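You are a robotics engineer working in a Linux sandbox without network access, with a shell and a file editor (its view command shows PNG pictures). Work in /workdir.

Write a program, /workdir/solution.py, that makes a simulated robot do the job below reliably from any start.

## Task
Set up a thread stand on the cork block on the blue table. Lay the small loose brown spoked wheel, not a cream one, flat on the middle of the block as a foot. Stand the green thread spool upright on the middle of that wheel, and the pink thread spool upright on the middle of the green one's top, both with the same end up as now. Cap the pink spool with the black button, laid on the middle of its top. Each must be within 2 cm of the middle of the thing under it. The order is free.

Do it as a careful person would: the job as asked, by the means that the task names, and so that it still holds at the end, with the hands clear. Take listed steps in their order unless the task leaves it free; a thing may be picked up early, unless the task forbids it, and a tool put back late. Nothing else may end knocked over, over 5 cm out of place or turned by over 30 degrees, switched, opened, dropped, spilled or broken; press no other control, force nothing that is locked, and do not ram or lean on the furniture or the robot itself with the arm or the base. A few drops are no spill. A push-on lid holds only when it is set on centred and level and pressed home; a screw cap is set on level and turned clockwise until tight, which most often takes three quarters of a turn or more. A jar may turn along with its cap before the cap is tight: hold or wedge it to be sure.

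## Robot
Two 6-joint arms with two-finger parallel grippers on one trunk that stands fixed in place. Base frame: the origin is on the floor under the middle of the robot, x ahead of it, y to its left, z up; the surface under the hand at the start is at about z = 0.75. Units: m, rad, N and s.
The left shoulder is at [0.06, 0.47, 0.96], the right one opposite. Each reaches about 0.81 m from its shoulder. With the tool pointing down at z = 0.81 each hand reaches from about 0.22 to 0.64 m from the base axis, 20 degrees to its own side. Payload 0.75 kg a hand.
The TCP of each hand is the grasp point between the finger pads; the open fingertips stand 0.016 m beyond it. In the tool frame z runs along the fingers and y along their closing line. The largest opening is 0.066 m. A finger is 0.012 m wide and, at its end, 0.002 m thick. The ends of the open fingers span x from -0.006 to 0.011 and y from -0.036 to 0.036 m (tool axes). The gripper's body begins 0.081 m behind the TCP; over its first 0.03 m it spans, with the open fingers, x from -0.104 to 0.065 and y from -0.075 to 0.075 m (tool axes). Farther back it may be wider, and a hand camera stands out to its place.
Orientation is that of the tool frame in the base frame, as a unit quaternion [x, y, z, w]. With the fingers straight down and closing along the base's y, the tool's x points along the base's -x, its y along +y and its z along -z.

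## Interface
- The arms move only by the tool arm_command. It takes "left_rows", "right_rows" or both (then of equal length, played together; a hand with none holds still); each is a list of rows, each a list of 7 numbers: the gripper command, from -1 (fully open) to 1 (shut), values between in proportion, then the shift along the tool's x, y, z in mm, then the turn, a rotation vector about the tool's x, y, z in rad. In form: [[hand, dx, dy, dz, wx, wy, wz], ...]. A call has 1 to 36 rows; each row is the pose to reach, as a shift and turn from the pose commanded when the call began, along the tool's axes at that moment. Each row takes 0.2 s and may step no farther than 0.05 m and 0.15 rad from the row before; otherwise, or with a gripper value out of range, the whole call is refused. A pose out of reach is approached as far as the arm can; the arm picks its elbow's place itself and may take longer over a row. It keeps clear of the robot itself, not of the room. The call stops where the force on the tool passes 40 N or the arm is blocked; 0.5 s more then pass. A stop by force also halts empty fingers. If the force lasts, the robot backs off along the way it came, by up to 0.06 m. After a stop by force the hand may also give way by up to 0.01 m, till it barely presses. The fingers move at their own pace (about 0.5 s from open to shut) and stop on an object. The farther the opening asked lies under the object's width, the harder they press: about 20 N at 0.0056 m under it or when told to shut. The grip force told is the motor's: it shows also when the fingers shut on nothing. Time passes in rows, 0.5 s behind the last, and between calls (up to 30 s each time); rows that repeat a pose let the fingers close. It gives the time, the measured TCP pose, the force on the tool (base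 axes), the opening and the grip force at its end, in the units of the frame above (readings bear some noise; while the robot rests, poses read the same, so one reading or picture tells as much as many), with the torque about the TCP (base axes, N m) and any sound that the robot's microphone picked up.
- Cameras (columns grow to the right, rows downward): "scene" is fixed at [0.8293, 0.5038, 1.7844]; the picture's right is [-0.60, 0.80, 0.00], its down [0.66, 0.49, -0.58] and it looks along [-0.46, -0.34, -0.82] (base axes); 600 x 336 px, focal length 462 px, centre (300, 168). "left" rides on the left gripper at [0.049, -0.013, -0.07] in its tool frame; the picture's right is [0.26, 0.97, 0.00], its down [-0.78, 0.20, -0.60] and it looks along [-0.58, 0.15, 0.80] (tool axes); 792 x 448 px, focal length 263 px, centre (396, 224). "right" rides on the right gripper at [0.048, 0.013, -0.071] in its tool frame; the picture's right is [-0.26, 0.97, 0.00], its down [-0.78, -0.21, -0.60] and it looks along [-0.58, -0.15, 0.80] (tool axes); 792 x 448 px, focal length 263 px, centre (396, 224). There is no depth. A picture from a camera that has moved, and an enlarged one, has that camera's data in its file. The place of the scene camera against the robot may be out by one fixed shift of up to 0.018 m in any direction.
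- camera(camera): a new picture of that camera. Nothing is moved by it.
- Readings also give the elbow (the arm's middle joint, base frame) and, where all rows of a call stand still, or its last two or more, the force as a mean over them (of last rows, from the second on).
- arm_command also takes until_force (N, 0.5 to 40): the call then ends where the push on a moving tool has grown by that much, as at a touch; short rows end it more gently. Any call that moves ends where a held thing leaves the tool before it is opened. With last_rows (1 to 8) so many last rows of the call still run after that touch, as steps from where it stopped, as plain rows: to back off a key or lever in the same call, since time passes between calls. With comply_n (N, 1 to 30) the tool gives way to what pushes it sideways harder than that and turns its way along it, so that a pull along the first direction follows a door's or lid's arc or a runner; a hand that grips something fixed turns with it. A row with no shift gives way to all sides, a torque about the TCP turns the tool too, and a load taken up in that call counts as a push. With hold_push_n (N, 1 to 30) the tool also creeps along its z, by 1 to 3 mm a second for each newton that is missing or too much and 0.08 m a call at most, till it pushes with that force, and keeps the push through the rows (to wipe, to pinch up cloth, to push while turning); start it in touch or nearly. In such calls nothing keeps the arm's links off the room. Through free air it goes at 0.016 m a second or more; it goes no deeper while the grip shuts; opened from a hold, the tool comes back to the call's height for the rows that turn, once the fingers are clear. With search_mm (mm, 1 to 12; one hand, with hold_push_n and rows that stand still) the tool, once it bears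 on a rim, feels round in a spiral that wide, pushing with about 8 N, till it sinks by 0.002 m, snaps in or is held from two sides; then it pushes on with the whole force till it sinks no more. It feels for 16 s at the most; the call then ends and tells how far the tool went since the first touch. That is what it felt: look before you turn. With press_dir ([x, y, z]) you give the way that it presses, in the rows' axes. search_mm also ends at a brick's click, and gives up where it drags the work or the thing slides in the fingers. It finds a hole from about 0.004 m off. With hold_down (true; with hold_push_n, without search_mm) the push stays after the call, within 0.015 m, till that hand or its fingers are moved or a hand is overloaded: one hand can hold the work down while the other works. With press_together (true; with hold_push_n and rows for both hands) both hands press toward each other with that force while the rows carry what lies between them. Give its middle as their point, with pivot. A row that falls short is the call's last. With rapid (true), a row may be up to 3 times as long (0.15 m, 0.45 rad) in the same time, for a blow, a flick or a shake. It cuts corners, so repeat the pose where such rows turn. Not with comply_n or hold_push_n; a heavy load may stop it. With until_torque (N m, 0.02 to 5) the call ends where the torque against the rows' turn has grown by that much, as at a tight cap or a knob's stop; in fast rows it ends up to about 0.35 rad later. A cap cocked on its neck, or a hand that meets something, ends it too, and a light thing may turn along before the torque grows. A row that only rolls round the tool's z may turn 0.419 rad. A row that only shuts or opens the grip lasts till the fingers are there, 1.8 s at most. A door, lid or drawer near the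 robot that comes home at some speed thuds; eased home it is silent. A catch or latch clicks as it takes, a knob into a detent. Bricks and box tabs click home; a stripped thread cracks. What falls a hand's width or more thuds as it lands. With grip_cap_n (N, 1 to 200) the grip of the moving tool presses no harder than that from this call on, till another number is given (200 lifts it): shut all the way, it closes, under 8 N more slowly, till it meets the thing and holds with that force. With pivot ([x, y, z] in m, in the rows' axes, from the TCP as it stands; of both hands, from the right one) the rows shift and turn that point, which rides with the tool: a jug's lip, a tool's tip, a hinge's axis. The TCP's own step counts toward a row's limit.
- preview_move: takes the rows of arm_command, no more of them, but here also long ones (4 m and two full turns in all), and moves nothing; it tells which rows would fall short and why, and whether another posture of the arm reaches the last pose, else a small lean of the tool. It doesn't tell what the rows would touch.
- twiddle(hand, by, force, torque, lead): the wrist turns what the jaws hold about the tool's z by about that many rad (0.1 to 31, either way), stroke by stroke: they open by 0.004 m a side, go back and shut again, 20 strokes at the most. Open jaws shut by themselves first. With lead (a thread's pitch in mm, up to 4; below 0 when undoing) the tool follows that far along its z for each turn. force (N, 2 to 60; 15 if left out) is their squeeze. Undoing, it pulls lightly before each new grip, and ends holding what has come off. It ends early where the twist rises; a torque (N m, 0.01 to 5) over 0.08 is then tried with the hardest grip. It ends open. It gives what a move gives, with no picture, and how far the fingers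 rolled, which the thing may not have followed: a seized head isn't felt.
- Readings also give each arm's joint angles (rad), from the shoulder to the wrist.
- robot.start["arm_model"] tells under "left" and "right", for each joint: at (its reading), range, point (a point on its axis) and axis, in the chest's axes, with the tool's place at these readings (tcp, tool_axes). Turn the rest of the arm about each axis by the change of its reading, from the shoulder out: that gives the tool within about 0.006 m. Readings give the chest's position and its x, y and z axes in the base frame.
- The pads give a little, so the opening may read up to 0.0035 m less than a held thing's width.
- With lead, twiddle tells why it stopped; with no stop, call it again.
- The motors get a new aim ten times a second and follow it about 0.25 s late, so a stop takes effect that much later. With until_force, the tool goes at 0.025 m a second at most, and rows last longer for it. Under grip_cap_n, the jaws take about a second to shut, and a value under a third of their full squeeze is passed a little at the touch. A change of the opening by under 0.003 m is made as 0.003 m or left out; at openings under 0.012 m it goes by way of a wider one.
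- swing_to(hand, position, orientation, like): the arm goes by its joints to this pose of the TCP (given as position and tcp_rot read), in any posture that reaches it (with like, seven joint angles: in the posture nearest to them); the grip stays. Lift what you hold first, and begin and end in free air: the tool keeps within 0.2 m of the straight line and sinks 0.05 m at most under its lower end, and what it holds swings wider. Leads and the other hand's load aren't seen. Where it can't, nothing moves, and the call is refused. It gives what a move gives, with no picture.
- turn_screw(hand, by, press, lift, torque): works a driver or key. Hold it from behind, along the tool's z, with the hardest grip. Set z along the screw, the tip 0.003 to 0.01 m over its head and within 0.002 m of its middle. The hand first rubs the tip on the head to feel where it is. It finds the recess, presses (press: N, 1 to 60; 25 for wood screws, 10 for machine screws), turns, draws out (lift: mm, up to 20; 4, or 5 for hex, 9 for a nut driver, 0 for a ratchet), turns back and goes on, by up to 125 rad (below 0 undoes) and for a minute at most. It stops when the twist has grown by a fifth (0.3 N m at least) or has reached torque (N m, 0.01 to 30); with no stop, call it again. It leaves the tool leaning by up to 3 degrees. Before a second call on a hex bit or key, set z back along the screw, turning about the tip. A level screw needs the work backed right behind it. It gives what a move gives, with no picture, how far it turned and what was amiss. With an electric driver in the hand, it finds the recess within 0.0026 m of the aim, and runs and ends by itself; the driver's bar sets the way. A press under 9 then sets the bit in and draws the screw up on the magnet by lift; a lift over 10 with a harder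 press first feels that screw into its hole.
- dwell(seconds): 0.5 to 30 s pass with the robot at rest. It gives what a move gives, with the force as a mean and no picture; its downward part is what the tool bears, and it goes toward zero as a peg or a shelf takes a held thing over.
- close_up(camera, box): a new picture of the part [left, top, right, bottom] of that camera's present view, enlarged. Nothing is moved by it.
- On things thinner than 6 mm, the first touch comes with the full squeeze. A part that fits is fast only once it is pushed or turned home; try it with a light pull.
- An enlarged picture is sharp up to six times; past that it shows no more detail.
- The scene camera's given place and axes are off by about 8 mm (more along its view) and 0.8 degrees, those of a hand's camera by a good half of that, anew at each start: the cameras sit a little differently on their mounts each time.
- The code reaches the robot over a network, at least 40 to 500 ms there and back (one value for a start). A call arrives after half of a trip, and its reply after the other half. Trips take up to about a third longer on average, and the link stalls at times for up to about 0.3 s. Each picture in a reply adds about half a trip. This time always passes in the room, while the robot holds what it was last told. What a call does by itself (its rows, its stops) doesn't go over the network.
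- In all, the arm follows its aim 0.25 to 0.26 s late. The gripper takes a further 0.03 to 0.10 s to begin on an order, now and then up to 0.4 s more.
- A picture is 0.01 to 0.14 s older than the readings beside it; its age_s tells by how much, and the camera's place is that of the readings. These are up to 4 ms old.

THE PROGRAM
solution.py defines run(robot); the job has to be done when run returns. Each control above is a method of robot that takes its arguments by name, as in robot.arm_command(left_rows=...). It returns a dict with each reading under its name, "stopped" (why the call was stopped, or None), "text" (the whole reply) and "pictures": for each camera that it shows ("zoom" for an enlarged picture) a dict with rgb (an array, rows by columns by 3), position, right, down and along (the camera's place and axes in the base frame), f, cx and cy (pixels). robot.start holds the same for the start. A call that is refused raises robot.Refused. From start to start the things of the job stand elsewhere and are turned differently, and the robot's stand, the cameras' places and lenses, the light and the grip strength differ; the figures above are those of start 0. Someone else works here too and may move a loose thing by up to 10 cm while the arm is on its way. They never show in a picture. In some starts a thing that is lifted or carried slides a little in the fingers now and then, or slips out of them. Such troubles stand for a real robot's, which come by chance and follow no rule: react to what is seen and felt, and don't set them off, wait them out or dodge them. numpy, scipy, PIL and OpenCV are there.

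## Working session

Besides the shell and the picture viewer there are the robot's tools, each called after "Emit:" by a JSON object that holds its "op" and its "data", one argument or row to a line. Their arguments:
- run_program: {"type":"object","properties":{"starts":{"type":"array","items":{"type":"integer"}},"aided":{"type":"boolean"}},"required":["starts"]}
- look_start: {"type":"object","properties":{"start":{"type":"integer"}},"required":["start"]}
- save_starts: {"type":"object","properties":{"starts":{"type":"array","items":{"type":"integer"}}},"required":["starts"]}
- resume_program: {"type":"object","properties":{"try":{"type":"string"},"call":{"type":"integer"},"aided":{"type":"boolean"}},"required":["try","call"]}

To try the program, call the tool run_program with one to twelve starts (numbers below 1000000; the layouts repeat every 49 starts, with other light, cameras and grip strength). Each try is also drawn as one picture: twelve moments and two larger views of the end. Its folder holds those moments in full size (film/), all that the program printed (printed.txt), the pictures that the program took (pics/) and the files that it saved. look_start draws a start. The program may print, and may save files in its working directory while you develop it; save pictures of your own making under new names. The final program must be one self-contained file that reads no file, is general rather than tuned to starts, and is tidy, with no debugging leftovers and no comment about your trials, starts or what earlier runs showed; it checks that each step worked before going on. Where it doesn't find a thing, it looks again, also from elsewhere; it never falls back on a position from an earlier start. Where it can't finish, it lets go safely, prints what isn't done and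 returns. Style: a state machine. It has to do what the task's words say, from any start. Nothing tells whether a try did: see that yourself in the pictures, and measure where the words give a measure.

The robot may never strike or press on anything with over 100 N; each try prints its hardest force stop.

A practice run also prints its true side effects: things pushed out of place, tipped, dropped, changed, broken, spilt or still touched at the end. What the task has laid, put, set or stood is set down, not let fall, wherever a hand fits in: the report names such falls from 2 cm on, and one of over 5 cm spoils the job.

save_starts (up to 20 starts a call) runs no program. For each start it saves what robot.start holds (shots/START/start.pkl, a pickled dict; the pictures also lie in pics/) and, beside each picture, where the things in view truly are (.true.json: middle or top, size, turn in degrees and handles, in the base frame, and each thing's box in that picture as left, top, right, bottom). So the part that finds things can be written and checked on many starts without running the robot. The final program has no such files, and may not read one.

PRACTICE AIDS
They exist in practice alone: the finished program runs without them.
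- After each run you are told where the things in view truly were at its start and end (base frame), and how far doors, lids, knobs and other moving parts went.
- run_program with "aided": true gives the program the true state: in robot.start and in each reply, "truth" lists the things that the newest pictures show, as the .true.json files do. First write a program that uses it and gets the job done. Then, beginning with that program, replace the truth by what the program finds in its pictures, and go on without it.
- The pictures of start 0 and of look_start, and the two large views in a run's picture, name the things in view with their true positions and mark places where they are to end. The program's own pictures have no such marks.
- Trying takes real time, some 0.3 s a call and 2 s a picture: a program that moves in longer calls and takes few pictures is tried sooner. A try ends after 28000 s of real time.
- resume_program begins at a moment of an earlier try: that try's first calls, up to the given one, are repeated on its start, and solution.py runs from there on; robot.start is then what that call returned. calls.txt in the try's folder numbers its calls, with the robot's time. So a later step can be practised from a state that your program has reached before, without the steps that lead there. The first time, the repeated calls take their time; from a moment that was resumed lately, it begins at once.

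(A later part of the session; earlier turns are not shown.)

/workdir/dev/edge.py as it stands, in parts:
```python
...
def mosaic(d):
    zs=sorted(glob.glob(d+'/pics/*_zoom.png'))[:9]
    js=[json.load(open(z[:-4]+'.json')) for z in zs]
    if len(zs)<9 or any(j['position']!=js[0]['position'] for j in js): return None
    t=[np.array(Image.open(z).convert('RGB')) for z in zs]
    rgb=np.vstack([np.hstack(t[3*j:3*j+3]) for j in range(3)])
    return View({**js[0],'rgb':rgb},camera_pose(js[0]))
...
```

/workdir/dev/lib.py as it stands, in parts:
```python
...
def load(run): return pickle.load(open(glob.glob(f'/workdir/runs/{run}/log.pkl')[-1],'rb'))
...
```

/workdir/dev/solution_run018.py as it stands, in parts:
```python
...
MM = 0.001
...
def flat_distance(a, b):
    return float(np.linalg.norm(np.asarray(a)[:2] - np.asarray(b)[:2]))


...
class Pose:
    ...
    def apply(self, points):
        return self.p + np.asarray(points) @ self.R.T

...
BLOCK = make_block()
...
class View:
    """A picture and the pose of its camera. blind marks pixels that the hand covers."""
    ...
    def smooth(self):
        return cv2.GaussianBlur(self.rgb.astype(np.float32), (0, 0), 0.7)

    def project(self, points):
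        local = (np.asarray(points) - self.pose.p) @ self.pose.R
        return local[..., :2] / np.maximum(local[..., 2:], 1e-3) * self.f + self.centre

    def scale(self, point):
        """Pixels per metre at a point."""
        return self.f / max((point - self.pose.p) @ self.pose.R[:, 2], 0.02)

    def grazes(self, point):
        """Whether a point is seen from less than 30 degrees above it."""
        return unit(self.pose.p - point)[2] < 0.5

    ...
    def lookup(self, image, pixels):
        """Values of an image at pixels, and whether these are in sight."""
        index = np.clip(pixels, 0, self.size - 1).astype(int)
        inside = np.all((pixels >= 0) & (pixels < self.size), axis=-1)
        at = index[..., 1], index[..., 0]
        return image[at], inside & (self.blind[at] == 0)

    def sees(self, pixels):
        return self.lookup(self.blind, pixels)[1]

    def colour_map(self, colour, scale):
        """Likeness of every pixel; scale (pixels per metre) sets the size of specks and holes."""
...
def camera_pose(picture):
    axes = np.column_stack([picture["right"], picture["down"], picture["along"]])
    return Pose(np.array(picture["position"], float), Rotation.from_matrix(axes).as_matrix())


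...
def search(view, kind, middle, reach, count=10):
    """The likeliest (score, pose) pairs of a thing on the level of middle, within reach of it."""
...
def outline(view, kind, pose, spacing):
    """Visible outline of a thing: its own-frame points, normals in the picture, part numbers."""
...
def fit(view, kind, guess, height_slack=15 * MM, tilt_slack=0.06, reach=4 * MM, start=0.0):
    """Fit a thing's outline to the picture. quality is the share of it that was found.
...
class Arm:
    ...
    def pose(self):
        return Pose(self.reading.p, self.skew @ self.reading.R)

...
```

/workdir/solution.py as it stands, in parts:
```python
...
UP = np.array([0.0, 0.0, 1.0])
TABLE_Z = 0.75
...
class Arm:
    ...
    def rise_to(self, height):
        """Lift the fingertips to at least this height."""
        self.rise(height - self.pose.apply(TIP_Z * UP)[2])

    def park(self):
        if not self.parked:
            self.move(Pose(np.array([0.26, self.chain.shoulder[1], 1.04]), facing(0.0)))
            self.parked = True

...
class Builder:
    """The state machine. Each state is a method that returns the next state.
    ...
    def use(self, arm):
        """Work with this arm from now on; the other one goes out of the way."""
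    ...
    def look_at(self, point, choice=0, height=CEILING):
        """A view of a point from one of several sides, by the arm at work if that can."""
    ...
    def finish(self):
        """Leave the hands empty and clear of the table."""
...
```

View /workdir/dev/blk4.png

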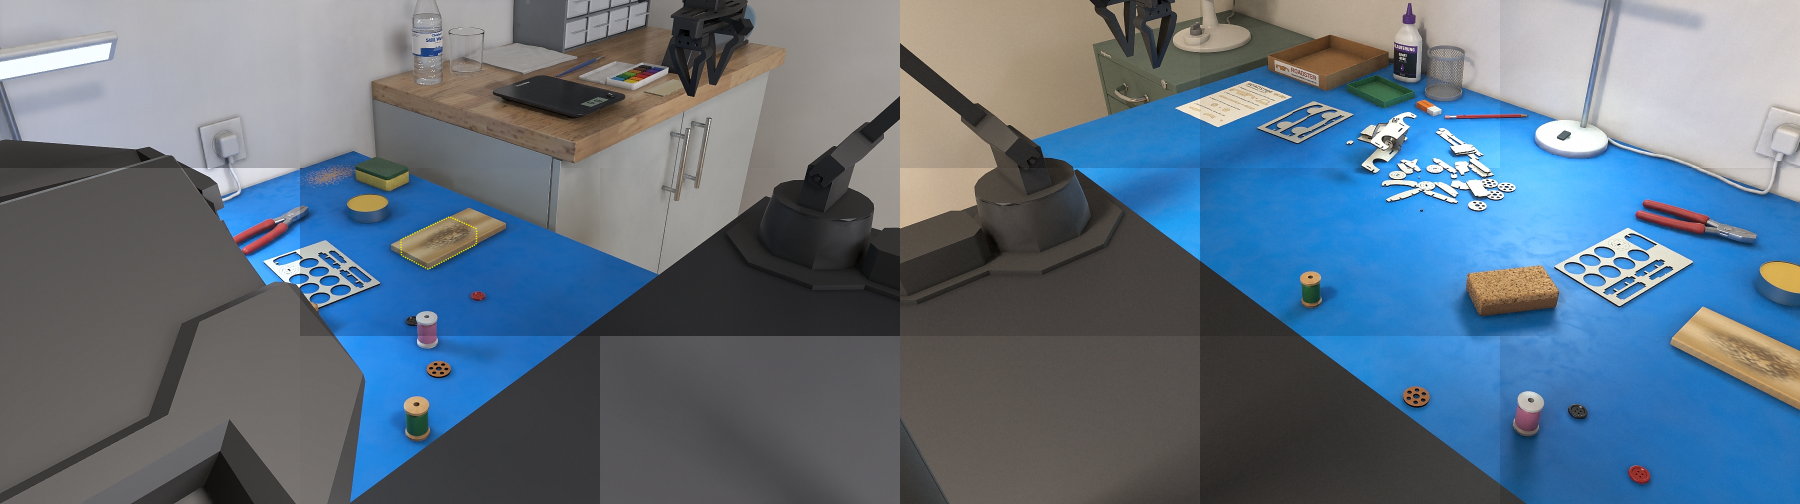

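```bash
cd /workdir/dev; nproc; cat > blk5.py <<'EOF'
from edge import *
from multiprocessing import Pool
def tr(s,name):
    for cam in ('scene','left','right'):
        t=json.load(open(f'/workdir/shots/{s%49}/pics/000_{cam}.true.json')); t=t['things'] if isinstance(t,dict) else t
        b=[x for x in t if x['name']==name]
        if b: return np.r_[b[0]['centre'][:2],0.75]
def merits(v,p,reach):
    out=[]
    for sc,g in search(v,BLOCK,p,reach)[:5]:
        if sc<0.15: break
        f=fit(v,BLOCK,g)
        ok=abs(f.pose.p[2]-p[2])<0.03 and f.pose.tilt<0.3 and f.quality>0.55
        out.append((sc*f.quality*ok,sc,f.quality,f.pose.p))
    return out
def one(d):
    s=int(d.split('start')[1]); board=tr(s,'display base'); blk=tr(s,'sanding block'); res=[]
    if board is None: return res
    for f in sorted(glob.glob(d+'/pics/*_left.png')+glob.glob(d+'/pics/*_right.png')):
        if '000_' in f: continue
        j=json.load(open(f[:-4]+'.json')); pose=camera_pose(j)
        if pose.p[2]<0.93 or flat_distance(pose.p,board)>0.3: continue
        v=View({**j,'rgb':np.array(Image.open(f).convert('RGB'))},pose)
        if not v.sees(v.project(board)): continue
        m=[x for x in merits(v,board,0.09) if flat_distance(x[3],board)<0.1 and flat_distance(x[3],blk)>0.06]
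        best=max(m,key=lambda x:(x[0],x[1]),default=(0,0,0,0))
        res.append((f,best[0],best[1],best[2],flat_distance(pose.p,board)))
    return res
if __name__=='__main__':
    with Pool(4) as P: R=sum(P.map(one,sorted(glob.glob('/workdir/runs/01[1-8]_*'))),[])
    print(len(R),'accepted',sum(r[1]>0.2 for r in R))
    for r in sorted(R,key=lambda r:-r[1])[:25]: print(r[0][14:],np.round(r[1:],2))
EOF
time python3 blk5.py
```

```text
2
211 accepted 75
013_start34/pics/134_right.png [0.45 0.55 0.82 0.25]
014_start83/pics/100_right.png [0.44 0.55 0.8  0.25]
013_start34/pics/252_right.png [0.44 0.54 0.81 0.27]
011_start17/pics/147_right.png [0.44 0.46 0.94 0.23]
018_start47/pics/172_right.png [0.43 0.52 0.83 0.26]
013_start19/pics/172_right.png [0.42 0.57 0.75 0.27]
011_start17/pics/226_right.png [0.42 0.45 0.94 0.23]
014_start83/pics/069_right.png [0.42 0.55 0.76 0.26]
011_start17/pics/187_right.png [0.42 0.44 0.95 0.23]
017_start65/pics/152_right.png [0.41 0.55 0.75 0.26]
013_start34/pics/176_right.png [0.41 0.51 0.81 0.24]
017_start74/pics/161_right.png [0.41 0.55 0.75 0.25]
016_start64/pics/162_right.png [0.41 0.54 0.75 0.26]
011_start16/pics/017_right.png [0.41 0.53 0.78 0.27]
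017_start74/pics/158_right.png [0.41 0.49 0.84 0.24]
011_start16/pics/153_right.png [0.41 0.55 0.75 0.27]
011_start15/pics/161_right.png [0.41 0.54 0.76 0.26]
013_start19/pics/017_right.png [0.41 0.49 0.82 0.21]
011_start3/pics/019_right.png [0.41 0.54 0.76 0.27]
017_start65/pics/017_right.png [0.4  0.5  0.81 0.27]
013_start19/pics/132_right.png [0.4  0.53 0.76 0.22]
011_start15/pics/119_right.png [0.4  0.51 0.78 0.2 ]
011_start15/pics/063_right.png [0.39 0.5  0.78 0.2 ]
016_start63/pics/122_right.png [0.39 0.5  0.79 0.22]
016_start64/pics/120_right.png [0.39 0.52 0.75 0.2 ]
real	0m44.189s
user	1m19.479s
sys	0m4.998s
```

```bash
cd /workdir/dev; cat > blk6.py <<'EOF'
from blk5 import *
def feats(v,pose,scale):
    top=pose.apply(BLOCK.patches[0][2]); px=v.project(top)
    light=np.log(v.smooth[...,0]+8); grain=max(0.6,0.4*MM*scale)
    detail=cv2.GaussianBlur(light,(0,0),grain)-cv2.GaussianBlur(light,(0,0),3*grain)
    rough=cv2.GaussianBlur(np.minimum(np.abs(detail),0.04),(0,0),4*grain)
    r,seen=v.lookup(rough,px)
    rgb=np.stack([v.lookup(v.smooth[...,c],px)[0] for c in range(3)],-1)+8
    ar=v.project(pose.apply(BLOCK.patches[2][2])); tan,s2=v.lookup(v.colour_map('tan',1),ar)
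    return dict(rough=r,seen=seen,red=np.log(rgb[:,0]/rgb[:,1]),blue=np.log(rgb[:,2]/rgb[:,1]),light=rgb.mean(1),around=tan*s2,scale=v.scale(pose.p))
def cands(v,p,reach,other):
    best=None
    for sc,g in search(v,BLOCK,p,reach)[:4]:
        if sc<0.2: break
        f=fit(v,BLOCK,g)
        ok=abs(f.pose.p[2]-p[2])<0.03 and f.pose.tilt<0.3 and f.quality>0.55
        if ok and flat_distance(f.pose.p,p)<reach+0.01 and (other is None or flat_distance(f.pose.p,other)>0.06) and (best is None or sc*f.quality>best[0]*best[1]): best=(sc,f.quality,f.pose)
    return best
def one(d):
    s=int(d.split('start')[1]); board=tr(s,'display base'); blk=tr(s,'sanding block'); res=[]
    views=[('scene',mosaic(d))]
    for f in sorted(glob.glob(d+'/pics/*_left.png')+glob.glob(d+'/pics/*_right.png')):
        if '000_' in f: continue
        j=json.load(open(f[:-4]+'.json')); pose=camera_pose(j)
        if pose.p[2]>0.93: views.append((f[-13:],View({**j,'rgb':np.array(Image.open(f).convert('RGB'))},pose)))
    for n,v in views:
        if v is None: continue
        for what,p,reach,other in (('block',blk,0.04,None),('board',board,0.09,blk)):
            if p is None or not v.sees(v.project(p)) or v.grazes(p): continue
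            v.maps={}
            b=cands(v,p,reach,other)
            res.append(dict(run=d[14:],pic=n,what=what,dist=flat_distance(v.pose.p,p),found=b is not None,**({} if b is None else dict(score=b[0],q=b[1],pose=b[2].p,R=b[2].R,**feats(v,b[2],v.scale(p))))))
    return res
if __name__=='__main__':
    with Pool(2) as P: R=sum(P.map(one,sorted(glob.glob('/workdir/runs/01[1-8]_*'))),[])
    pickle.dump(R,open('blk6.pkl','wb')); print(len(R))
EOF
time python3 blk6.py; cat > blk7.py <<'EOF'
import pickle,numpy as np
np.set_printoptions(precision=3,suppress=True,linewidth=190)
R=pickle.load(open('blk6.pkl','rb'))
def grp(r): return 'scene' if r['pic']=='scene' else 'near' if r['dist']<0.17 else 'far'
for g in ('scene','near','far'):
  for w in ('block','board'):
    A=[r for r in R if r['what']==w and grp(r)==g]; F=[r for r in A if r['found']]
    print(g,w,len(A),len(F))
    if not F: continue
    for n,fn in dict(merit=lambda r:r['score']*r['q'],q=lambda r:r['q'],rough25=lambda r:np.percentile(r['rough'],25),rough50=lambda r:np.median(r['rough']),red=lambda r:np.median(r['red']),blue=lambda r:np.median(r['blue']),around=lambda r:r['around'].mean(),scale=lambda r:r['scale']).items():
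        print('    %-8s'%n,np.percentile([fn(r) for r in F],[0,2,10,50,90,98,100]))
EOF
python3 blk7.py
```

```text
1342
scene block 79 77
    merit    [0.567 0.618 0.672 0.784 0.851 0.897 0.901]
    q        [0.833 0.862 0.913 0.971 0.993 1.    1.   ]
    rough25  [0.007 0.009 0.02  0.024 0.026 0.026 0.027]
    rough50  [0.011 0.012 0.023 0.026 0.028 0.028 0.029]
    red      [0.062 0.093 0.158 0.21  0.259 0.287 0.307]
    blue     [-0.431 -0.409 -0.37  -0.33  -0.28  -0.255 -0.245]
    around   [0.08  0.132 0.166 0.282 0.42  0.442 0.465]
    scale    [1180.83  1223.78  1376.131 1635.944 1843.435 1948.63  2010.928]
scene board 30 1
    merit    [0.256 0.256 0.256 0.256 0.256 0.256 0.256]
    q        [0.778 0.778 0.778 0.778 0.778 0.778 0.778]
    rough25  [0.007 0.007 0.007 0.007 0.007 0.007 0.007]
    rough50  [0.02 0.02 0.02 0.02 0.02 0.02 0.02]
    red      [0.166 0.166 0.166 0.166 0.166 0.166 0.166]
    blue     [-0.294 -0.294 -0.294 -0.294 -0.294 -0.294 -0.294]
    around   [0.553 0.553 0.553 0.553 0.553 0.553 0.553]
    scale    [1639.843 1639.843 1639.843 1639.843 1639.843 1639.843 1639.843]
near block 532 529
    merit    [0.304 0.49  0.551 0.692 0.815 0.851 0.905]
    q        [0.691 0.722 0.824 0.904 0.993 1.    1.   ]
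    rough25  [0.01  0.017 0.018 0.023 0.025 0.027 0.028]
    rough50  [0.016 0.021 0.022 0.026 0.028 0.029 0.029]
    red      [0.016 0.139 0.175 0.223 0.271 0.301 0.318]
    blue     [-0.422 -0.408 -0.382 -0.333 -0.295 -0.272 -0.244]
    around   [0.028 0.083 0.141 0.223 0.333 0.36  0.396]
    scale    [ 966.647 1044.072 1087.455 1129.878 1191.165 1307.513 1519.539]
near board 7 0
far block 375 245
    merit    [0.118 0.18  0.452 0.655 0.769 0.834 0.893]
    q        [0.56  0.593 0.721 0.894 1.    1.    1.   ]
    rough25  [0.009 0.011 0.014 0.02  0.025 0.027 0.027]
    rough50  [0.014 0.016 0.021 0.025 0.029 0.03  0.031]
    red      [-0.078  0.104  0.153  0.211  0.265  0.283  0.315]
    blue     [-0.424 -0.393 -0.372 -0.32  -0.264 -0.059  0.255]
    around   [0.081 0.115 0.173 0.299 0.402 0.425 0.463]
    scale    [ 501.274  535.741  620.569  864.081 1222.135 1363.279 1554.191]
far board 319 124
    merit    [0.235 0.239 0.258 0.381 0.435 0.478 0.541]
    q        [0.558 0.57  0.642 0.748 0.83  0.939 0.947]
    rough25  [0.003 0.003 0.007 0.01  0.018 0.021 0.027]
    rough50  [0.01  0.014 0.016 0.019 0.026 0.029 0.034]
    red      [0.04  0.097 0.118 0.153 0.186 0.215 0.22 ]
    blue     [-0.316 -0.311 -0.297 -0.26  -0.195 -0.174 -0.143]
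    around   [0.166 0.181 0.253 0.44  0.551 0.564 0.615]
    scale    [ 516.445  562.065  674.689  878.17  1448.986 1623.685 1651.302]
real	2m31.561s
user	4m21.408s
sys	0m10.064s
```

```bash
cd /workdir/dev; cat > blk8.py <<'EOF'
from blk5 import *
R=[r for r in pickle.load(open('blk6.pkl','rb')) if r['found']]
def view(r):
    d='/workdir/runs/'+r['run']
    if r['pic']=='scene': return mosaic(d)
    f=d+'/pics/'+r['pic'].split('/')[-1]; j=json.load(open(f[:-4]+'.json'))
    return View({**j,'rgb':np.array(Image.open(f).convert('RGB'))},camera_pose(j))
def one(r):
    v=view(r); pose=Pose(r['pose'],r['R']); sc=v.scale(pose.p)
    pts,n,o=outline(v,BLOCK,pose,3*MM*sc); px=v.project(pose.apply(pts)); tan=v.colour_map('tan',1)
    r['beyond']={mm:float(np.mean(np.prod(v.lookup(tan,px+n*mm*MM*sc),axis=0))) for mm in (3,5,8)}
    r['aim']=float(np.linalg.norm(v.project(pose.p)-v.centre))
    return r
if __name__=='__main__':
    with Pool(2) as P: R=P.map(one,R)
    pickle.dump(R,open('blk8.pkl','wb'))
    np.set_printoptions(precision=3)
    def grp(r): return 'scene' if r['pic']=='scene' else 'near' if r['dist']<0.17 else 'far'
    for g in ('scene','near','far'):
      for w in ('block','board'):
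        F=[r for r in R if r['what']==w and grp(r)==g]
        if F:
            print(g,w,len(F))
            for mm in (3,5,8): print('   ',mm,np.percentile([r['beyond'][mm] for r in F],[0,2,10,50,90,98,100]))
    for r in sorted([r for r in R if r['what']=='block' and grp(r)=='near'],key=lambda r:r['score']*r['q'])[:12]: print(r['run'],r['pic'],round(r['score'],2),round(r['q'],2),round(r['aim']),round(r['beyond'][5],2))
EOF
time python3 blk8.py; python3 -c "
import json
t=json.load(open('/workdir/shots/0/pics/000_scene.true.json')); t=t['things'] if isinstance(t,dict) else t
print([x for x in t if x['name']=='display base'])"
```

```text
scene block 77
    3 [0.    0.    0.    0.    0.    0.006 0.073]
    5 [0.    0.    0.    0.    0.    0.012 0.082]
    8 [0.    0.    0.    0.    0.    0.017 0.082]
scene board 1
    3 [0.2 0.2 0.2 0.2 0.2 0.2 0.2]
    5 [0.179 0.179 0.179 0.179 0.179 0.179 0.179]
    8 [0.153 0.153 0.153 0.153 0.153 0.153 0.153]
near block 529
    3 [0.    0.    0.    0.    0.076 0.088 0.126]
    5 [0.    0.    0.    0.    0.071 0.088 0.143]
    8 [0.    0.    0.    0.    0.055 0.085 0.172]
far block 245
    3 [0.    0.    0.    0.    0.075 0.109 0.179]
    5 [0.    0.    0.    0.    0.079 0.108 0.158]
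    8 [0.    0.    0.    0.    0.077 0.114 0.248]
far board 124
    3 [0.    0.    0.036 0.166 0.236 0.293 0.367]
    5 [0.    0.    0.034 0.158 0.225 0.271 0.358]
    8 [0.    0.    0.021 0.151 0.21  0.253 0.329]
011_start10 /153_left.png 0.43 0.71 305 0.01
012_start24 /153_left.png 0.47 0.74 320 0.0
017_start73 /183_left.png 0.47 0.76 316 0.0
014_start83 100_right.png 0.43 0.99 257 0.0
015_start49 /195_left.png 0.52 0.82 249 0.01
013_start37 /115_left.png 0.62 0.7 123 0.14
017_start73 /180_left.png 0.63 0.73 128 0.0
016_start61 /152_left.png 0.59 0.79 161 0.03
012_start24 /189_left.png 0.64 0.74 127 0.0
017_start73 /219_left.png 0.66 0.74 132 0.0
012_start24 /150_left.png 0.64 0.76 127 0.0
011_start5 184_right.png 0.6 0.82 138 0.04
[]
real	0m31.904s
user	0m47.357s
sys	0m13.178s
```

```bash
cd /workdir; cat build.sh; cat > dev/exp5.py <<'EOF'


def run(robot):
    b = Builder(robot)
    board = [t for t in robot.start["truth"] if t["name"] == "display base"]
    if not board:
        print("no board"); return
    print(board[0])
    p = np.append(board[0]["centre"][:2], TABLE_Z)
    for arm in b.arms:
        arm.rise_to(1.0); arm.park()
    b.use(b.arms[1])
    for off, choice in (((0, 0), 0), ((0, 0.04), 1), ((0, -0.04), 2), ((-0.02, 0.03), 3), ((0.0, -0.03), 0)):
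        aim = p + np.array([*off, 0.0])
        view = b.look_at(aim + 0.03 * UP, choice)
        out = []
        for sc, g in search(view, BLOCK, aim, 0.13)[:5]:
            f = fit(view, BLOCK, g)
            ok = abs(f.pose.p[2] - p[2]) < 0.03 and f.pose.tilt < 0.3 and f.quality > 0.55
            out.append("%.2f*%.2f%s@%.0f" % (sc, f.quality, "!" if ok else "", flat_distance(f.pose.p, p) / MM))
        print(b.arm.hand, off, choice, "dist %.2f" % flat_distance(view.pose.p, p), out)
    b.finish()
EOF
cat src/*.py dev/exp5.py > solution.py
python3 - <<'EOF'
import json
ok=[]
for s in range(49):
    for cam in ('scene','left','right'):
        t=json.load(open(f'/workdir/shots/{s}/pics/000_{cam}.true.json')); t=t['things'] if isinstance(t,dict) else t
        b=[x for x in t if x['name']=='display base']
        if b: ok.append((s,[round(c,2) for c in b[0]['centre'][:2]])); break
print(ok)
EOF
```

```text
#!/bin/bash
cd /workdir
if [ "$1" = final ]; then cat src/*.py > solution.py; else cat src/*.py dev/hooks.py $1 > solution.py; fi
python -c "import solution" && wc -l solution.py
[(3, [0.6, -0.2]), (4, [0.6, -0.3]), (5, [0.66, -0.15]), (6, [0.56, -0.3]), (7, [0.56, -0.2]), (11, [0.56, -0.26]), (14, [0.56, -0.2]), (15, [0.56, -0.26]), (16, [0.6, -0.26]), (17, [0.56, -0.3]), (18, [0.56, -0.3]), (19, [0.6, -0.2]), (20, [0.56, -0.3]), (21, [0.56, -0.26]), (22, [0.56, -0.2]), (23, [0.6, -0.3]), (24, [0.56, -0.2]), (25, [0.6, -0.2]), (28, [0.56, -0.3]), (29, [0.56, -0.2]), (31, [0.56, -0.3]), (32, [0.56, -0.26]), (33, [0.51, -0.26]), (34, [0.56, -0.26]), (35, [0.6, -0.2]), (36, [0.56, -0.26]), (37, [0.56, -0.3]), (38, [0.56, -0.26]), (40, [0.56, -0.2]), (41, [0.56, -0.26]), (43, [0.6, -0.3]), (46, [0.6, -0.3]), (47, [0.56, -0.2]), (48, [0.6, -0.2])]
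```

Emit:
{"op": "run_program", "data": {
  "starts": [14,15,19,22,24,29,34,47],
  "aided": true
}}

```text
start 14: the program ran to its end; ended at 59 s after 14 calls; force stops 0; side effects: none; picture: runs/021_start14/film.png
truly, at the start (base frame, m): spare wheel middle [0.338, -0.108, 0.751], turned -173.0 degrees; sanding block middle [0.453, -0.024, 0.765], turned -65.0 degrees; thread spool middle [0.347, 0.188, 0.771], turned -14.0 degrees; thread spool middle [0.292, -0.153, 0.771], turned -146.0 degrees; button middle [0.417, -0.225, 0.752], turned 9.0 degrees; button middle [0.4, -0.292, 0.752], turned -90.0 degrees; display base middle [0.555, -0.205, 0.756], turned -90.0 degrees; spoked wheel middle [0.604, 0.268, 0.751], turned 6.0 degrees; plywood sheet middle [0.625, 0.015, 0.751], turned -8.0 degrees; axle bar middle [0.583, 0.33, 0.751], turned -80.0 degrees; hub disc middle [0.666, 0.046, 0.751], turned -8.0 degrees; spoked wheel middle [0.653, 0.268, 0.751], turned 10.0 degrees; nose panel middle [0.612, 0.34, 0.751], turned -101.0 degrees; kitchen scale middle [0.62, -0.58, 0.899], turned -90.0 degrees; floor plate middle [0.647, 0.301, 0.754], turned -123.0 degrees; hub disc middle [0.594, 0.372, 0.751], turned -132.0 degrees
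truly, at the end (base frame, m): spare wheel middle [0.338, -0.108, 0.751], turned -173.0 degrees; sanding block middle [0.453, -0.024, 0.765], turned -65.0 degrees; thread spool middle [0.347, 0.188, 0.771], turned -14.0 degrees; thread spool middle [0.292, -0.153, 0.771], turned -146.0 degrees; button middle [0.417, -0.225, 0.752], turned 9.0 degrees; kitchen scale tare button middle [0.534, -0.635, 0.909], slid to -0.0 (shut 0.0, open 0.002); button middle [0.4, -0.292, 0.752], turned -90.0 degrees; kitchen scale middle [0.62, -0.58, 0.899], turned -90.0 degrees; side panel middle [0.635, 0.49, 0.807], turned 18.0 degrees; plywood trial strip middle [0.505, -0.81, 0.891], turned -90.0 degrees
truly, parts that move: kitchen scale tare button slides from 0 (shut) to 2 (open) mm: -0 at the start, -0 to -0 on the way, -0 at the end
{'name': 'display base', 'centre': [0.555, -0.205, 0.756], 'size': [0.19, 0.09, 0.012], 'yaw': -90.0, 'tilt': 0, 'foot_top_z': [0.75, 0.762]}
right (0, 0) 0 dist 0.12 ['0.45*0.19@13', '0.41*0.18@44', '0.38*0.31@56', '0.36*0.11@149', '0.33*0.00@43']
right (0, 0.04) 1 dist 0.09 ['0.45*0.04@7', '0.43*0.50@38', '0.30*0.01@47', '0.30*0.06@34', '0.29*0.00@48']
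right (0, -0.04) 2 dist 0.11 ['0.44*0.29@44', '0.40*0.21@19', '0.32*0.05@46', '0.31*0.00@60', '0.28*0.00@181']
right (-0.02, 0.03) 3 dist 0.09 ['0.69*0.48@199', '0.47*0.29@15', '0.40*0.38@56', '0.35*0.25@139', '0.33*0.24@30']
right (0.0, -0.03) 0 dist 0.13 ['0.50*0.01@3', '0.42*0.49@38', '0.40*0.43@60', '0.36*0.20@51', '0.27*0.07@40']

start 15: the program ran to its end; ended at 51 s after 13 calls; force stops 0; side effects: none; picture: runs/021_start15/film.png
truly, at the start (base frame, m): spare wheel middle [0.334, -0.106, 0.751], turned 140.0 degrees; sanding block middle [0.479, -0.079, 0.765], turned -85.0 degrees; thread spool middle [0.334, 0.194, 0.771], turned 18.0 degrees; thread spool middle [0.435, -0.179, 0.771], turned 148.0 degrees; button middle [0.419, -0.258, 0.752], turned -58.0 degrees; button middle [0.4, -0.306, 0.752], turned -90.0 degrees; display base middle [0.555, -0.255, 0.756], turned -90.0 degrees; spoked wheel middle [0.604, 0.218, 0.751], turned 6.0 degrees; axle bar middle [0.583, 0.28, 0.751], turned -80.0 degrees; front bumper middle [0.543, 0.327, 0.751], turned -12.0 degrees; plywood sheet middle [0.625, -0.035, 0.751], turned -8.0 degrees; nose panel middle [0.612, 0.29, 0.751], turned -101.0 degrees; spoked wheel middle [0.653, 0.218, 0.751], turned 10.0 degrees; hub disc middle [0.666, -0.004, 0.751], turned -8.0 degrees; hub disc middle [0.594, 0.322, 0.751], turned -132.0 degrees; floor plate middle [0.647, 0.251, 0.754], turned -123.0 degrees
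truly, at the end (base frame, m): spare wheel middle [0.334, -0.106, 0.751], turned 140.0 degrees; sanding block middle [0.479, -0.079, 0.765], turned -85.0 degrees; thread spool middle [0.334, 0.194, 0.771], turned 18.0 degrees; thread spool middle [0.435, -0.179, 0.771], turned 148.0 degrees; button middle [0.419, -0.258, 0.752], turned -58.0 degrees; button middle [0.4, -0.306, 0.752], turned -90.0 degrees; kitchen scale middle [0.62, -0.63, 0.899], turned -90.0 degrees; side panel middle [0.635, 0.44, 0.807], turned 18.0 degrees
{'name': 'display base', 'centre': [0.555, -0.255, 0.756], 'size': [0.19, 0.09, 0.012], 'yaw': -90.0, 'tilt': 0, 'foot_top_z': [0.75, 0.762]}
right (0, 0) 0 dist 0.13 ['0.44*0.51@47', '0.43*0.09@155', '0.43*0.47@31', '0.34*0.04@12', '0.31*0.15@121']
right (0, 0.04) 1 dist 0.09 ['0.51*0.34@156', '0.44*0.47@30', '0.38*0.03@18', '0.28*0.08@107', '0.26*0.15@166']
right (0, -0.04) 2 dist 0.12 ['0.40*0.47@45', '0.36*0.02@15', '0.31*0.00@59', '0.26*0.06@45', '0.24*0.01@61']
right (-0.02, 0.03) 3 dist 0.10 ['0.76*1.00!@189', '0.44*0.31@31', '0.40*0.24@137', '0.39*0.44@20', '0.33*0.00@66']
right (0.0, -0.03) 0 dist 0.14 ['0.45*0.49@49', '0.42*0.48@29', '0.36*0.13@123', '0.35*0.03@16', '0.28*0.01@57']

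start 19: the program ran to its end; ended at 53 s after 13 calls; force stops 0; side effects: none; picture: runs/021_start19/film.png
truly, at the start (base frame, m): spare wheel middle [0.289, 0.024, 0.751], turned -104.0 degrees; sanding block middle [0.516, 0.0, 0.765], turned -61.0 degrees; thread spool middle [0.44, 0.214, 0.771], turned -8.0 degrees; thread spool middle [0.51, -0.185, 0.771], turned -15.0 degrees; button middle [0.47, -0.24, 0.752], turned 150.0 degrees; button middle [0.45, -0.285, 0.752], turned -90.0 degrees; display base middle [0.605, -0.205, 0.756], turned -90.0 degrees
truly, at the end (base frame, m): spare wheel middle [0.289, 0.024, 0.751], turned -104.0 degrees; sanding block middle [0.516, 0.0, 0.765], turned -61.0 degrees; thread spool middle [0.44, 0.214, 0.771], turned -8.0 degrees; thread spool middle [0.51, -0.185, 0.771], turned -15.0 degrees; button middle [0.47, -0.24, 0.752], turned 150.0 degrees; kitchen scale tare button middle [0.584, -0.635, 0.909], slid to -0.0 (shut 0.0, open 0.002); button middle [0.45, -0.285, 0.752], turned -90.0 degrees; kitchen scale middle [0.67, -0.58, 0.899], turned -90.0 degrees; front bumper middle [0.593, 0.377, 0.751], turned -12.0 degrees
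truly, parts that move: kitchen scale tare button slides from 0 (shut) to 2 (open) mm: -0 at the start, -0 to -0 on the way, -0 at the end
{'name': 'display base', 'centre': [0.605, -0.205, 0.756], 'size': [0.19, 0.09, 0.012], 'yaw': -90.0, 'tilt': 0, 'foot_top_z': [0.75, 0.762]}
right (0, 0) 0 dist 0.13 ['0.47*0.22@51', '0.43*0.47@30', '0.34*0.17@119', '0.32*0.19@9', '0.32*0.10@161']
right (0, 0.04) 1 dist 0.09 ['0.48*0.48@29', '0.40*0.54@209', '0.39*0.03@19', '0.28*0.07@156', '0.25*0.00@55']
right (0, -0.04) 2 dist 0.12 ['0.46*0.47@46', '0.39*0.03@15', '0.34*0.13@41', '0.28*0.01@54', '0.25*0.00@60']
right (-0.02, 0.03) 3 dist 0.12 ['0.66*0.37@198', '0.45*0.32@31', '0.39*0.37@41', '0.34*0.01@172', '0.32*0.23@161']
right (0.0, -0.03) 0 dist 0.14 ['0.48*0.50@50', '0.45*0.48@29', '0.35*0.13@119', '0.33*0.01@67', '0.32*0.20@9']

start 22: the program ran to its end; ended at 54 s after 14 calls; force stops 0; side effects: none; picture: runs/021_start22/film.png
truly, at the start (base frame, m): spare wheel middle [0.298, 0.09, 0.751], turned -30.0 degrees; sanding block middle [0.518, 0.191, 0.765], turned 99.0 degrees; thread spool middle [0.291, 0.134, 0.771], turned -79.0 degrees; thread spool middle [0.402, 0.035, 0.771], turned -32.0 degrees; button middle [0.471, 0.026, 0.752], turned -16.0 degrees; button middle [0.4, -0.102, 0.752], turned -90.0 degrees; display base middle [0.555, -0.205, 0.756], turned -90.0 degrees; plywood sheet middle [0.625, 0.015, 0.751], turned -8.0 degrees; front bumper middle [0.543, 0.377, 0.751], turned -12.0 degrees; axle bar middle [0.583, 0.33, 0.751], turned -80.0 degrees; spoked wheel middle [0.604, 0.268, 0.751], turned 6.0 degrees; hub disc middle [0.666, 0.046, 0.751], turned -8.0 degrees; hub disc middle [0.594, 0.372, 0.751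], turned -132.0 degrees; nose panel middle [0.612, 0.34, 0.751], turned -101.0 degrees; rear bumper middle [0.567, 0.41, 0.751], turned -49.0 degrees; floor plate middle [0.647, 0.301, 0.754], turned -123.0 degrees
truly, at the end (base frame, m): spare wheel middle [0.298, 0.09, 0.751], turned -30.0 degrees; sanding block middle [0.518, 0.191, 0.765], turned 99.0 degrees; thread spool middle [0.291, 0.134, 0.771], turned -79.0 degrees; thread spool middle [0.402, 0.035, 0.771], turned -32.0 degrees; button middle [0.471, 0.026, 0.752], turned -16.0 degrees; kitchen scale tare button middle [0.534, -0.635, 0.909], slid to -0.0 (shut 0.0, open 0.002); kitchen scale middle [0.62, -0.58, 0.899], turned -90.0 degrees; front bumper middle [0.543, 0.377, 0.751], turned -12.0 degrees; rear bumper middle [0.567, 0.41, 0.751], turned -49.0 degrees; hub disc middle [0.586, 0.433, 0.751], turned -25.0 degrees; side panel middle [0.635, 0.49, 0.807], turned 18.0 degrees; plywood trial strip middle [0.505, -0.81, 0.891], turned -90.0 degrees
truly, parts that move: kitchen scale tare button slides from 0 (shut) to 2 (open) mm: -0 at the start, -0 to -0 on the way, -0 at the end
{'name': 'display base', 'centre': [0.555, -0.205, 0.756], 'size': [0.19, 0.09, 0.012], 'yaw': -90.0, 'tilt': 0, 'foot_top_z': [0.75, 0.762]}
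right (0, 0) 0 dist 0.12 ['0.44*0.47@29', '0.37*0.20@18', '0.33*0.19@138', '0.31*0.41@64', '0.27*0.22@52']
right (0, 0.04) 1 dist 0.09 ['0.39*0.03@22', '0.37*0.48@28', '0.26*0.45@21', '0.23*0.09@138', '0.22*0.00@57']
right (0, -0.04) 2 dist 0.12 ['0.44*0.47@40', '0.35*0.19@36', '0.35*0.22@12', '0.28*0.01@85', '0.22*0.03@40']
right (-0.02, 0.03) 3 dist 0.09 ['0.46*0.45@17', '0.37*0.38@34', '0.32*0.44@22', '0.29*0.19@78', '0.22*0.03@50']
right (0.0, -0.03) 0 dist 0.14 ['0.44*0.49@26', '0.41*0.20@24', '0.32*0.28@66', '0.28*0.18@142', '0.26*0.40@47']

start 24: the program ran to its end; ended at 53 s after 13 calls; force stops 0; side effects: none; picture: runs/021_start24/film.png
truly, at the start (base frame, m): spare wheel middle [0.254, 0.247, 0.751], turned -38.0 degrees; sanding block middle [0.488, 0.146, 0.765], turned 174.0 degrees; thread spool middle [0.302, 0.19, 0.771], turned 119.0 degrees; thread spool middle [0.361, 0.004, 0.771], turned -124.0 degrees; button middle [0.42, -0.031, 0.752], turned 163.0 degrees; button middle [0.4, -0.096, 0.752], turned -90.0 degrees; front bumper middle [0.543, 0.377, 0.751], turned -12.0 degrees; axle bar middle [0.583, 0.33, 0.751], turned -80.0 degrees; rear bumper middle [0.567, 0.41, 0.751], turned -49.0 degrees; display base middle [0.555, -0.205, 0.756], turned -90.0 degrees; hub disc middle [0.594, 0.372, 0.751], turned -132.0 degrees; spoked wheel middle [0.604, 0.268, 0.751], turned 6.0 degrees; nose panel middle [0.612, 0.34, 0.751], turned -101.0 degrees; plywood sheet middle [0.625, 0.015, 0.751], turned -8.0 degrees; hub disc middle [0.586, 0.433, 0.751], turned -25.0 degrees; seat side middle [0.642, 0.324, 0.751], turned -68.0 degrees
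truly, at the end (base frame, m): spare wheel middle [0.254, 0.247, 0.751], turned -38.0 degrees; sanding block middle [0.488, 0.146, 0.765], turned 174.0 degrees; thread spool middle [0.302, 0.19, 0.771], turned 119.0 degrees; thread spool middle [0.361, 0.004, 0.771], turned -124.0 degrees; button middle [0.42, -0.031, 0.752], turned 163.0 degrees; kitchen scale tare button middle [0.534, -0.635, 0.909], slid to -0.0 (shut 0.0, open 0.002); kitchen scale middle [0.62, -0.58, 0.899], turned -90.0 degrees; front bumper middle [0.543, 0.377, 0.751], turned -12.0 degrees; rear bumper middle [0.567, 0.41, 0.751], turned -49.0 degrees; hub disc middle [0.586, 0.433, 0.751], turned -25.0 degrees; side panel middle [0.635, 0.49, 0.807], turned 18.0 degrees; plywood trial strip middle [0.505, -0.81, 0.891], turned -90.0 degrees
truly, parts that move: kitchen scale tare button slides from 0 (shut) to 2 (open) mm: -0 at the start, -0 to -0 on the way, -0 at the end
{'name': 'display base', 'centre': [0.555, -0.205, 0.756], 'size': [0.19, 0.09, 0.012], 'yaw': -90.0, 'tilt': 0, 'foot_top_z': [0.75, 0.762]}
right (0, 0) 0 dist 0.12 ['0.49*0.20@31', '0.44*0.01@33', '0.31*0.47@61', '0.28*0.03@74', '0.27*0.00@32']
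right (0, 0.04) 1 dist 0.09 ['0.43*0.47@25', '0.38*0.04@26', '0.26*0.36@49', '0.23*0.48@67', '0.23*0.01@42']
right (0, -0.04) 2 dist 0.12 ['0.50*0.22@15', '0.40*0.38@57', '0.34*0.47@33', '0.33*0.05@46', '0.28*0.01@190']
right (-0.02, 0.03) 3 dist 0.09 ['0.42*0.03@11', '0.37*0.45@17', '0.25*0.43@54', '0.25*0.23@50', '0.23*0.01@50']
right (0.0, -0.03) 0 dist 0.14 ['0.52*0.01@4', '0.43*0.39@63', '0.41*0.21@30', '0.31*0.13@51', '0.28*0.40@28']

start 29: the program ran to its end; ended at 54 s after 14 calls; force stops 0; side effects: none; picture: runs/021_start29/film.png
truly, at the start (base frame, m): spare wheel middle [0.275, 0.067, 0.751], turned 105.0 degrees; sanding block middle [0.507, 0.158, 0.765], turned 82.0 degrees; thread spool middle [0.452, 0.263, 0.771], turned -117.0 degrees; thread spool middle [0.373, 0.014, 0.771], turned -121.0 degrees; button middle [0.42, 0.002, 0.752], turned -116.0 degrees; button middle [0.4, -0.081, 0.752], turned -90.0 degrees; front bumper middle [0.543, 0.377, 0.751], turned -12.0 degrees; rear bumper middle [0.567, 0.41, 0.751], turned -49.0 degrees; side panel middle [0.635, 0.49, 0.807], turned 18.0 degrees; hub disc middle [0.586, 0.433, 0.751], turned -25.0 degrees; hub disc middle [0.594, 0.372, 0.751], turned -132.0 degrees; axle bar middle [0.583, 0.33, 0.751], turned -80.0 degrees; dashboard middle [0.616, 0.441, 0.751], turned -109.0 degrees; display base middle [0.555, -0.205, 0.756], turned -90.0 degrees; nose panel middle [0.612, 0.34, 0.751], turned -101.0 degrees; windscreen frame middle [0.635, 0.518, 0.789], turned 108.0 degrees
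truly, at the end (base frame, m): spare wheel middle [0.275, 0.067, 0.751], turned 105.0 degrees; sanding block middle [0.507, 0.158, 0.765], turned 82.0 degrees; thread spool middle [0.452, 0.263, 0.771], turned -117.0 degrees; thread spool middle [0.373, 0.014, 0.771], turned -121.0 degrees; button middle [0.42, 0.002, 0.752], turned -116.0 degrees; kitchen scale tare button middle [0.534, -0.635, 0.909], slid to -0.0 (shut 0.0, open 0.002); kitchen scale middle [0.62, -0.58, 0.899], turned -90.0 degrees; front bumper middle [0.543, 0.377, 0.751], turned -12.0 degrees; rear bumper middle [0.567, 0.41, 0.751], turned -49.0 degrees; hub disc middle [0.586, 0.433, 0.751], turned -25.0 degrees; plywood trial strip middle [0.505, -0.81, 0.891], turned -90.0 degrees; side panel middle [0.635, 0.49, 0.807], turned 18.0 degrees
truly, parts that move: kitchen scale tare button slides from 0 (shut) to 2 (open) mm: -0 at the start, -0 to -0 on the way, -0 at the end
{'name': 'display base', 'centre': [0.555, -0.205, 0.756], 'size': [0.19, 0.09, 0.012], 'yaw': -90.0, 'tilt': 0, 'foot_top_z': [0.75, 0.762]}
right (0, 0) 0 dist 0.12 ['0.43*0.00@6', '0.40*0.15@43', '0.34*0.33@59', '0.27*0.22@54', '0.26*0.03@52']
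right (0, 0.04) 1 dist 0.09 ['0.40*0.03@20', '0.40*0.50@38', '0.28*0.00@46', '0.25*0.42@32', '0.22*0.41@57']
right (0, -0.04) 2 dist 0.12 ['0.43*0.02@7', '0.35*0.39@39', '0.34*0.23@56', '0.26*0.13@57', '0.25*0.03@25']
right (-0.02, 0.03) 3 dist 0.10 ['0.44*0.19@18', '0.38*0.45@28', '0.29*0.40@44', '0.27*0.01@67', '0.23*0.01@53']
right (0.0, -0.03) 0 dist 0.14 ['0.45*0.51@40', '0.41*0.50@34', '0.32*0.03@12', '0.28*0.00@58', '0.25*0.38@57']

start 34: the program ran to its end; ended at 62 s after 15 calls; force stops 0; side effects: none; picture: runs/021_start34/film.png
truly, at the start (base frame, m): spare wheel middle [0.231, -0.269, 0.751], turned -152.0 degrees; sanding block middle [0.411, -0.188, 0.765], turned 62.0 degrees; thread spool middle [0.438, -0.029, 0.771], turned -138.0 degrees; thread spool middle [0.287, -0.209, 0.771], turned -102.0 degrees; button middle [0.429, -0.301, 0.752], turned -76.0 degrees; button middle [0.4, -0.378, 0.752], turned -90.0 degrees; display base middle [0.555, -0.255, 0.756], turned -90.0 degrees; plywood sheet middle [0.625, -0.035, 0.751], turned -8.0 degrees; kitchen scale middle [0.62, -0.63, 0.899], turned -90.0 degrees; hub disc middle [0.666, -0.004, 0.751], turned -8.0 degrees
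truly, at the end (base frame, m): spare wheel middle [0.231, -0.269, 0.751], turned -152.0 degrees; sanding block middle [0.411, -0.188, 0.765], turned 62.0 degrees; thread spool middle [0.438, -0.029, 0.771], turned -138.0 degrees; thread spool middle [0.287, -0.209, 0.771], turned -102.0 degrees; button middle [0.429, -0.301, 0.752], turned -76.0 degrees; button middle [0.4, -0.378, 0.752], turned -90.0 degrees; kitchen scale tare button middle [0.534, -0.685, 0.909], slid to -0.0 (shut 0.0, open 0.002); kitchen scale middle [0.62, -0.63, 0.899], turned -90.0 degrees; front bumper middle [0.543, 0.327, 0.751], turned -12.0 degrees; rear bumper middle [0.567, 0.36, 0.751], turned -49.0 degrees; side panel middle [0.635, 0.44, 0.807], turned 18.0 degrees; hub disc middle [0.586, 0.383, 0.751], turned -25.0 degrees
truly, parts that move: kitchen scale tare button slides from 0 (shut) to 2 (open) mm: -0 at the start, -0 to -0 on the way, -0 at the end
{'name': 'display base', 'centre': [0.555, -0.255, 0.756], 'size': [0.19, 0.09, 0.012], 'yaw': -90.0, 'tilt': 0, 'foot_top_z': [0.75, 0.762]}
right (0, 0) 0 dist 0.13 ['0.48*0.50@42', '0.43*0.48@35', '0.38*0.18@133', '0.37*0.01@45', '0.34*0.20@5']
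right (0, 0.04) 1 dist 0.09 ['0.48*0.05@164', '0.45*0.47@37', '0.43*0.03@11', '0.29*0.38@54', '0.28*0.08@132']
right (0, -0.04) 2 dist 0.12 ['0.42*0.33@49', '0.42*0.00@20', '0.35*0.36@48', '0.28*0.01@60', '0.27*0.03@148']
right (-0.02, 0.03) 3 dist 0.10 ['0.63*0.06@153', '0.48*0.02@9', '0.41*0.11@49', '0.39*0.03@159', '0.35*0.39@57']
right (0.0, -0.03) 0 dist 0.13 ['0.49*0.49@44', '0.45*0.49@33', '0.38*0.03@3', '0.37*0.18@135', '0.35*0.00@59']

start 47: the program ran to its end; ended at 58 s after 15 calls; force stops 0; side effects: none; picture: runs/021_start47/film.png
truly, at the start (base frame, m): spare wheel middle [0.329, -0.015, 0.751], turned -16.0 degrees; sanding block middle [0.427, 0.045, 0.765], turned -107.0 degrees; thread spool middle [0.33, 0.038, 0.771], turned 60.0 degrees; thread spool middle [0.437, -0.198, 0.771], turned 137.0 degrees; button middle [0.423, -0.242, 0.752], turned -165.0 degrees; button middle [0.4, -0.3, 0.752], turned -90.0 degrees; display base middle [0.555, -0.205, 0.756], turned -90.0 degrees; plywood sheet middle [0.625, 0.015, 0.751], turned -8.0 degrees; hub disc middle [0.666, 0.046, 0.751], turned -8.0 degrees; spoked wheel middle [0.604, 0.268, 0.751], turned 6.0 degrees; axle bar middle [0.583, 0.33, 0.751], turned -80.0 degrees; tin of beeswax middle [0.73, -0.17, 0.762], turned -90.0 degrees; spoked wheel middle [0.653, 0.268, 0.751], turned 10.0 degrees
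truly, at the end (base frame, m): spare wheel middle [0.329, -0.015, 0.751], turned -16.0 degrees; sanding block middle [0.427, 0.045, 0.765], turned -107.0 degrees; thread spool middle [0.33, 0.038, 0.771], turned 60.0 degrees; thread spool middle [0.437, -0.198, 0.771], turned 137.0 degrees; button middle [0.423, -0.242, 0.752], turned -165.0 degrees; kitchen scale tare button middle [0.534, -0.635, 0.909], slid to -0.0 (shut 0.0, open 0.002); button middle [0.4, -0.3, 0.752], turned -90.0 degrees; kitchen scale middle [0.62, -0.58, 0.899], turned -90.0 degrees; hub disc middle [0.586, 0.433, 0.751], turned -25.0 degrees; side panel middle [0.635, 0.49, 0.807], turned 18.0 degrees; plywood trial strip middle [0.505, -0.81, 0.891], turned -90.0 degrees
truly, parts that move: kitchen scale tare button slides from 0 (shut) to 2 (open) mm: -0 at the start, -0 to -0 on the way, -0 at the end
{'name': 'display base', 'centre': [0.555, -0.205, 0.756], 'size': [0.19, 0.09, 0.012], 'yaw': -90.0, 'tilt': 0, 'foot_top_z': [0.75, 0.762]}
right (0, 0) 0 dist 0.12 ['0.52*0.19@15', '0.42*0.24@52', '0.38*0.50@40', '0.37*0.46@41', '0.35*0.04@39']
right (0, 0.04) 1 dist 0.09 ['0.42*0.03@22', '0.39*0.32@30', '0.29*0.06@205', '0.29*0.00@46', '0.27*0.45@18']
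right (0, -0.04) 2 dist 0.12 ['0.45*0.28@52', '0.44*0.18@10', '0.36*0.23@39', '0.34*0.30@60', '0.32*0.01@33']
right (-0.02, 0.03) 3 dist 0.09 ['0.47*0.57!@12', '0.44*0.13@204', '0.35*0.03@29', '0.31*0.00@41', '0.29*0.23@65']
right (0.0, -0.03) 0 dist 0.13 ['0.52*0.01@4', '0.40*0.01@48', '0.39*0.50@42', '0.36*0.01@72', '0.29*0.00@46']
```

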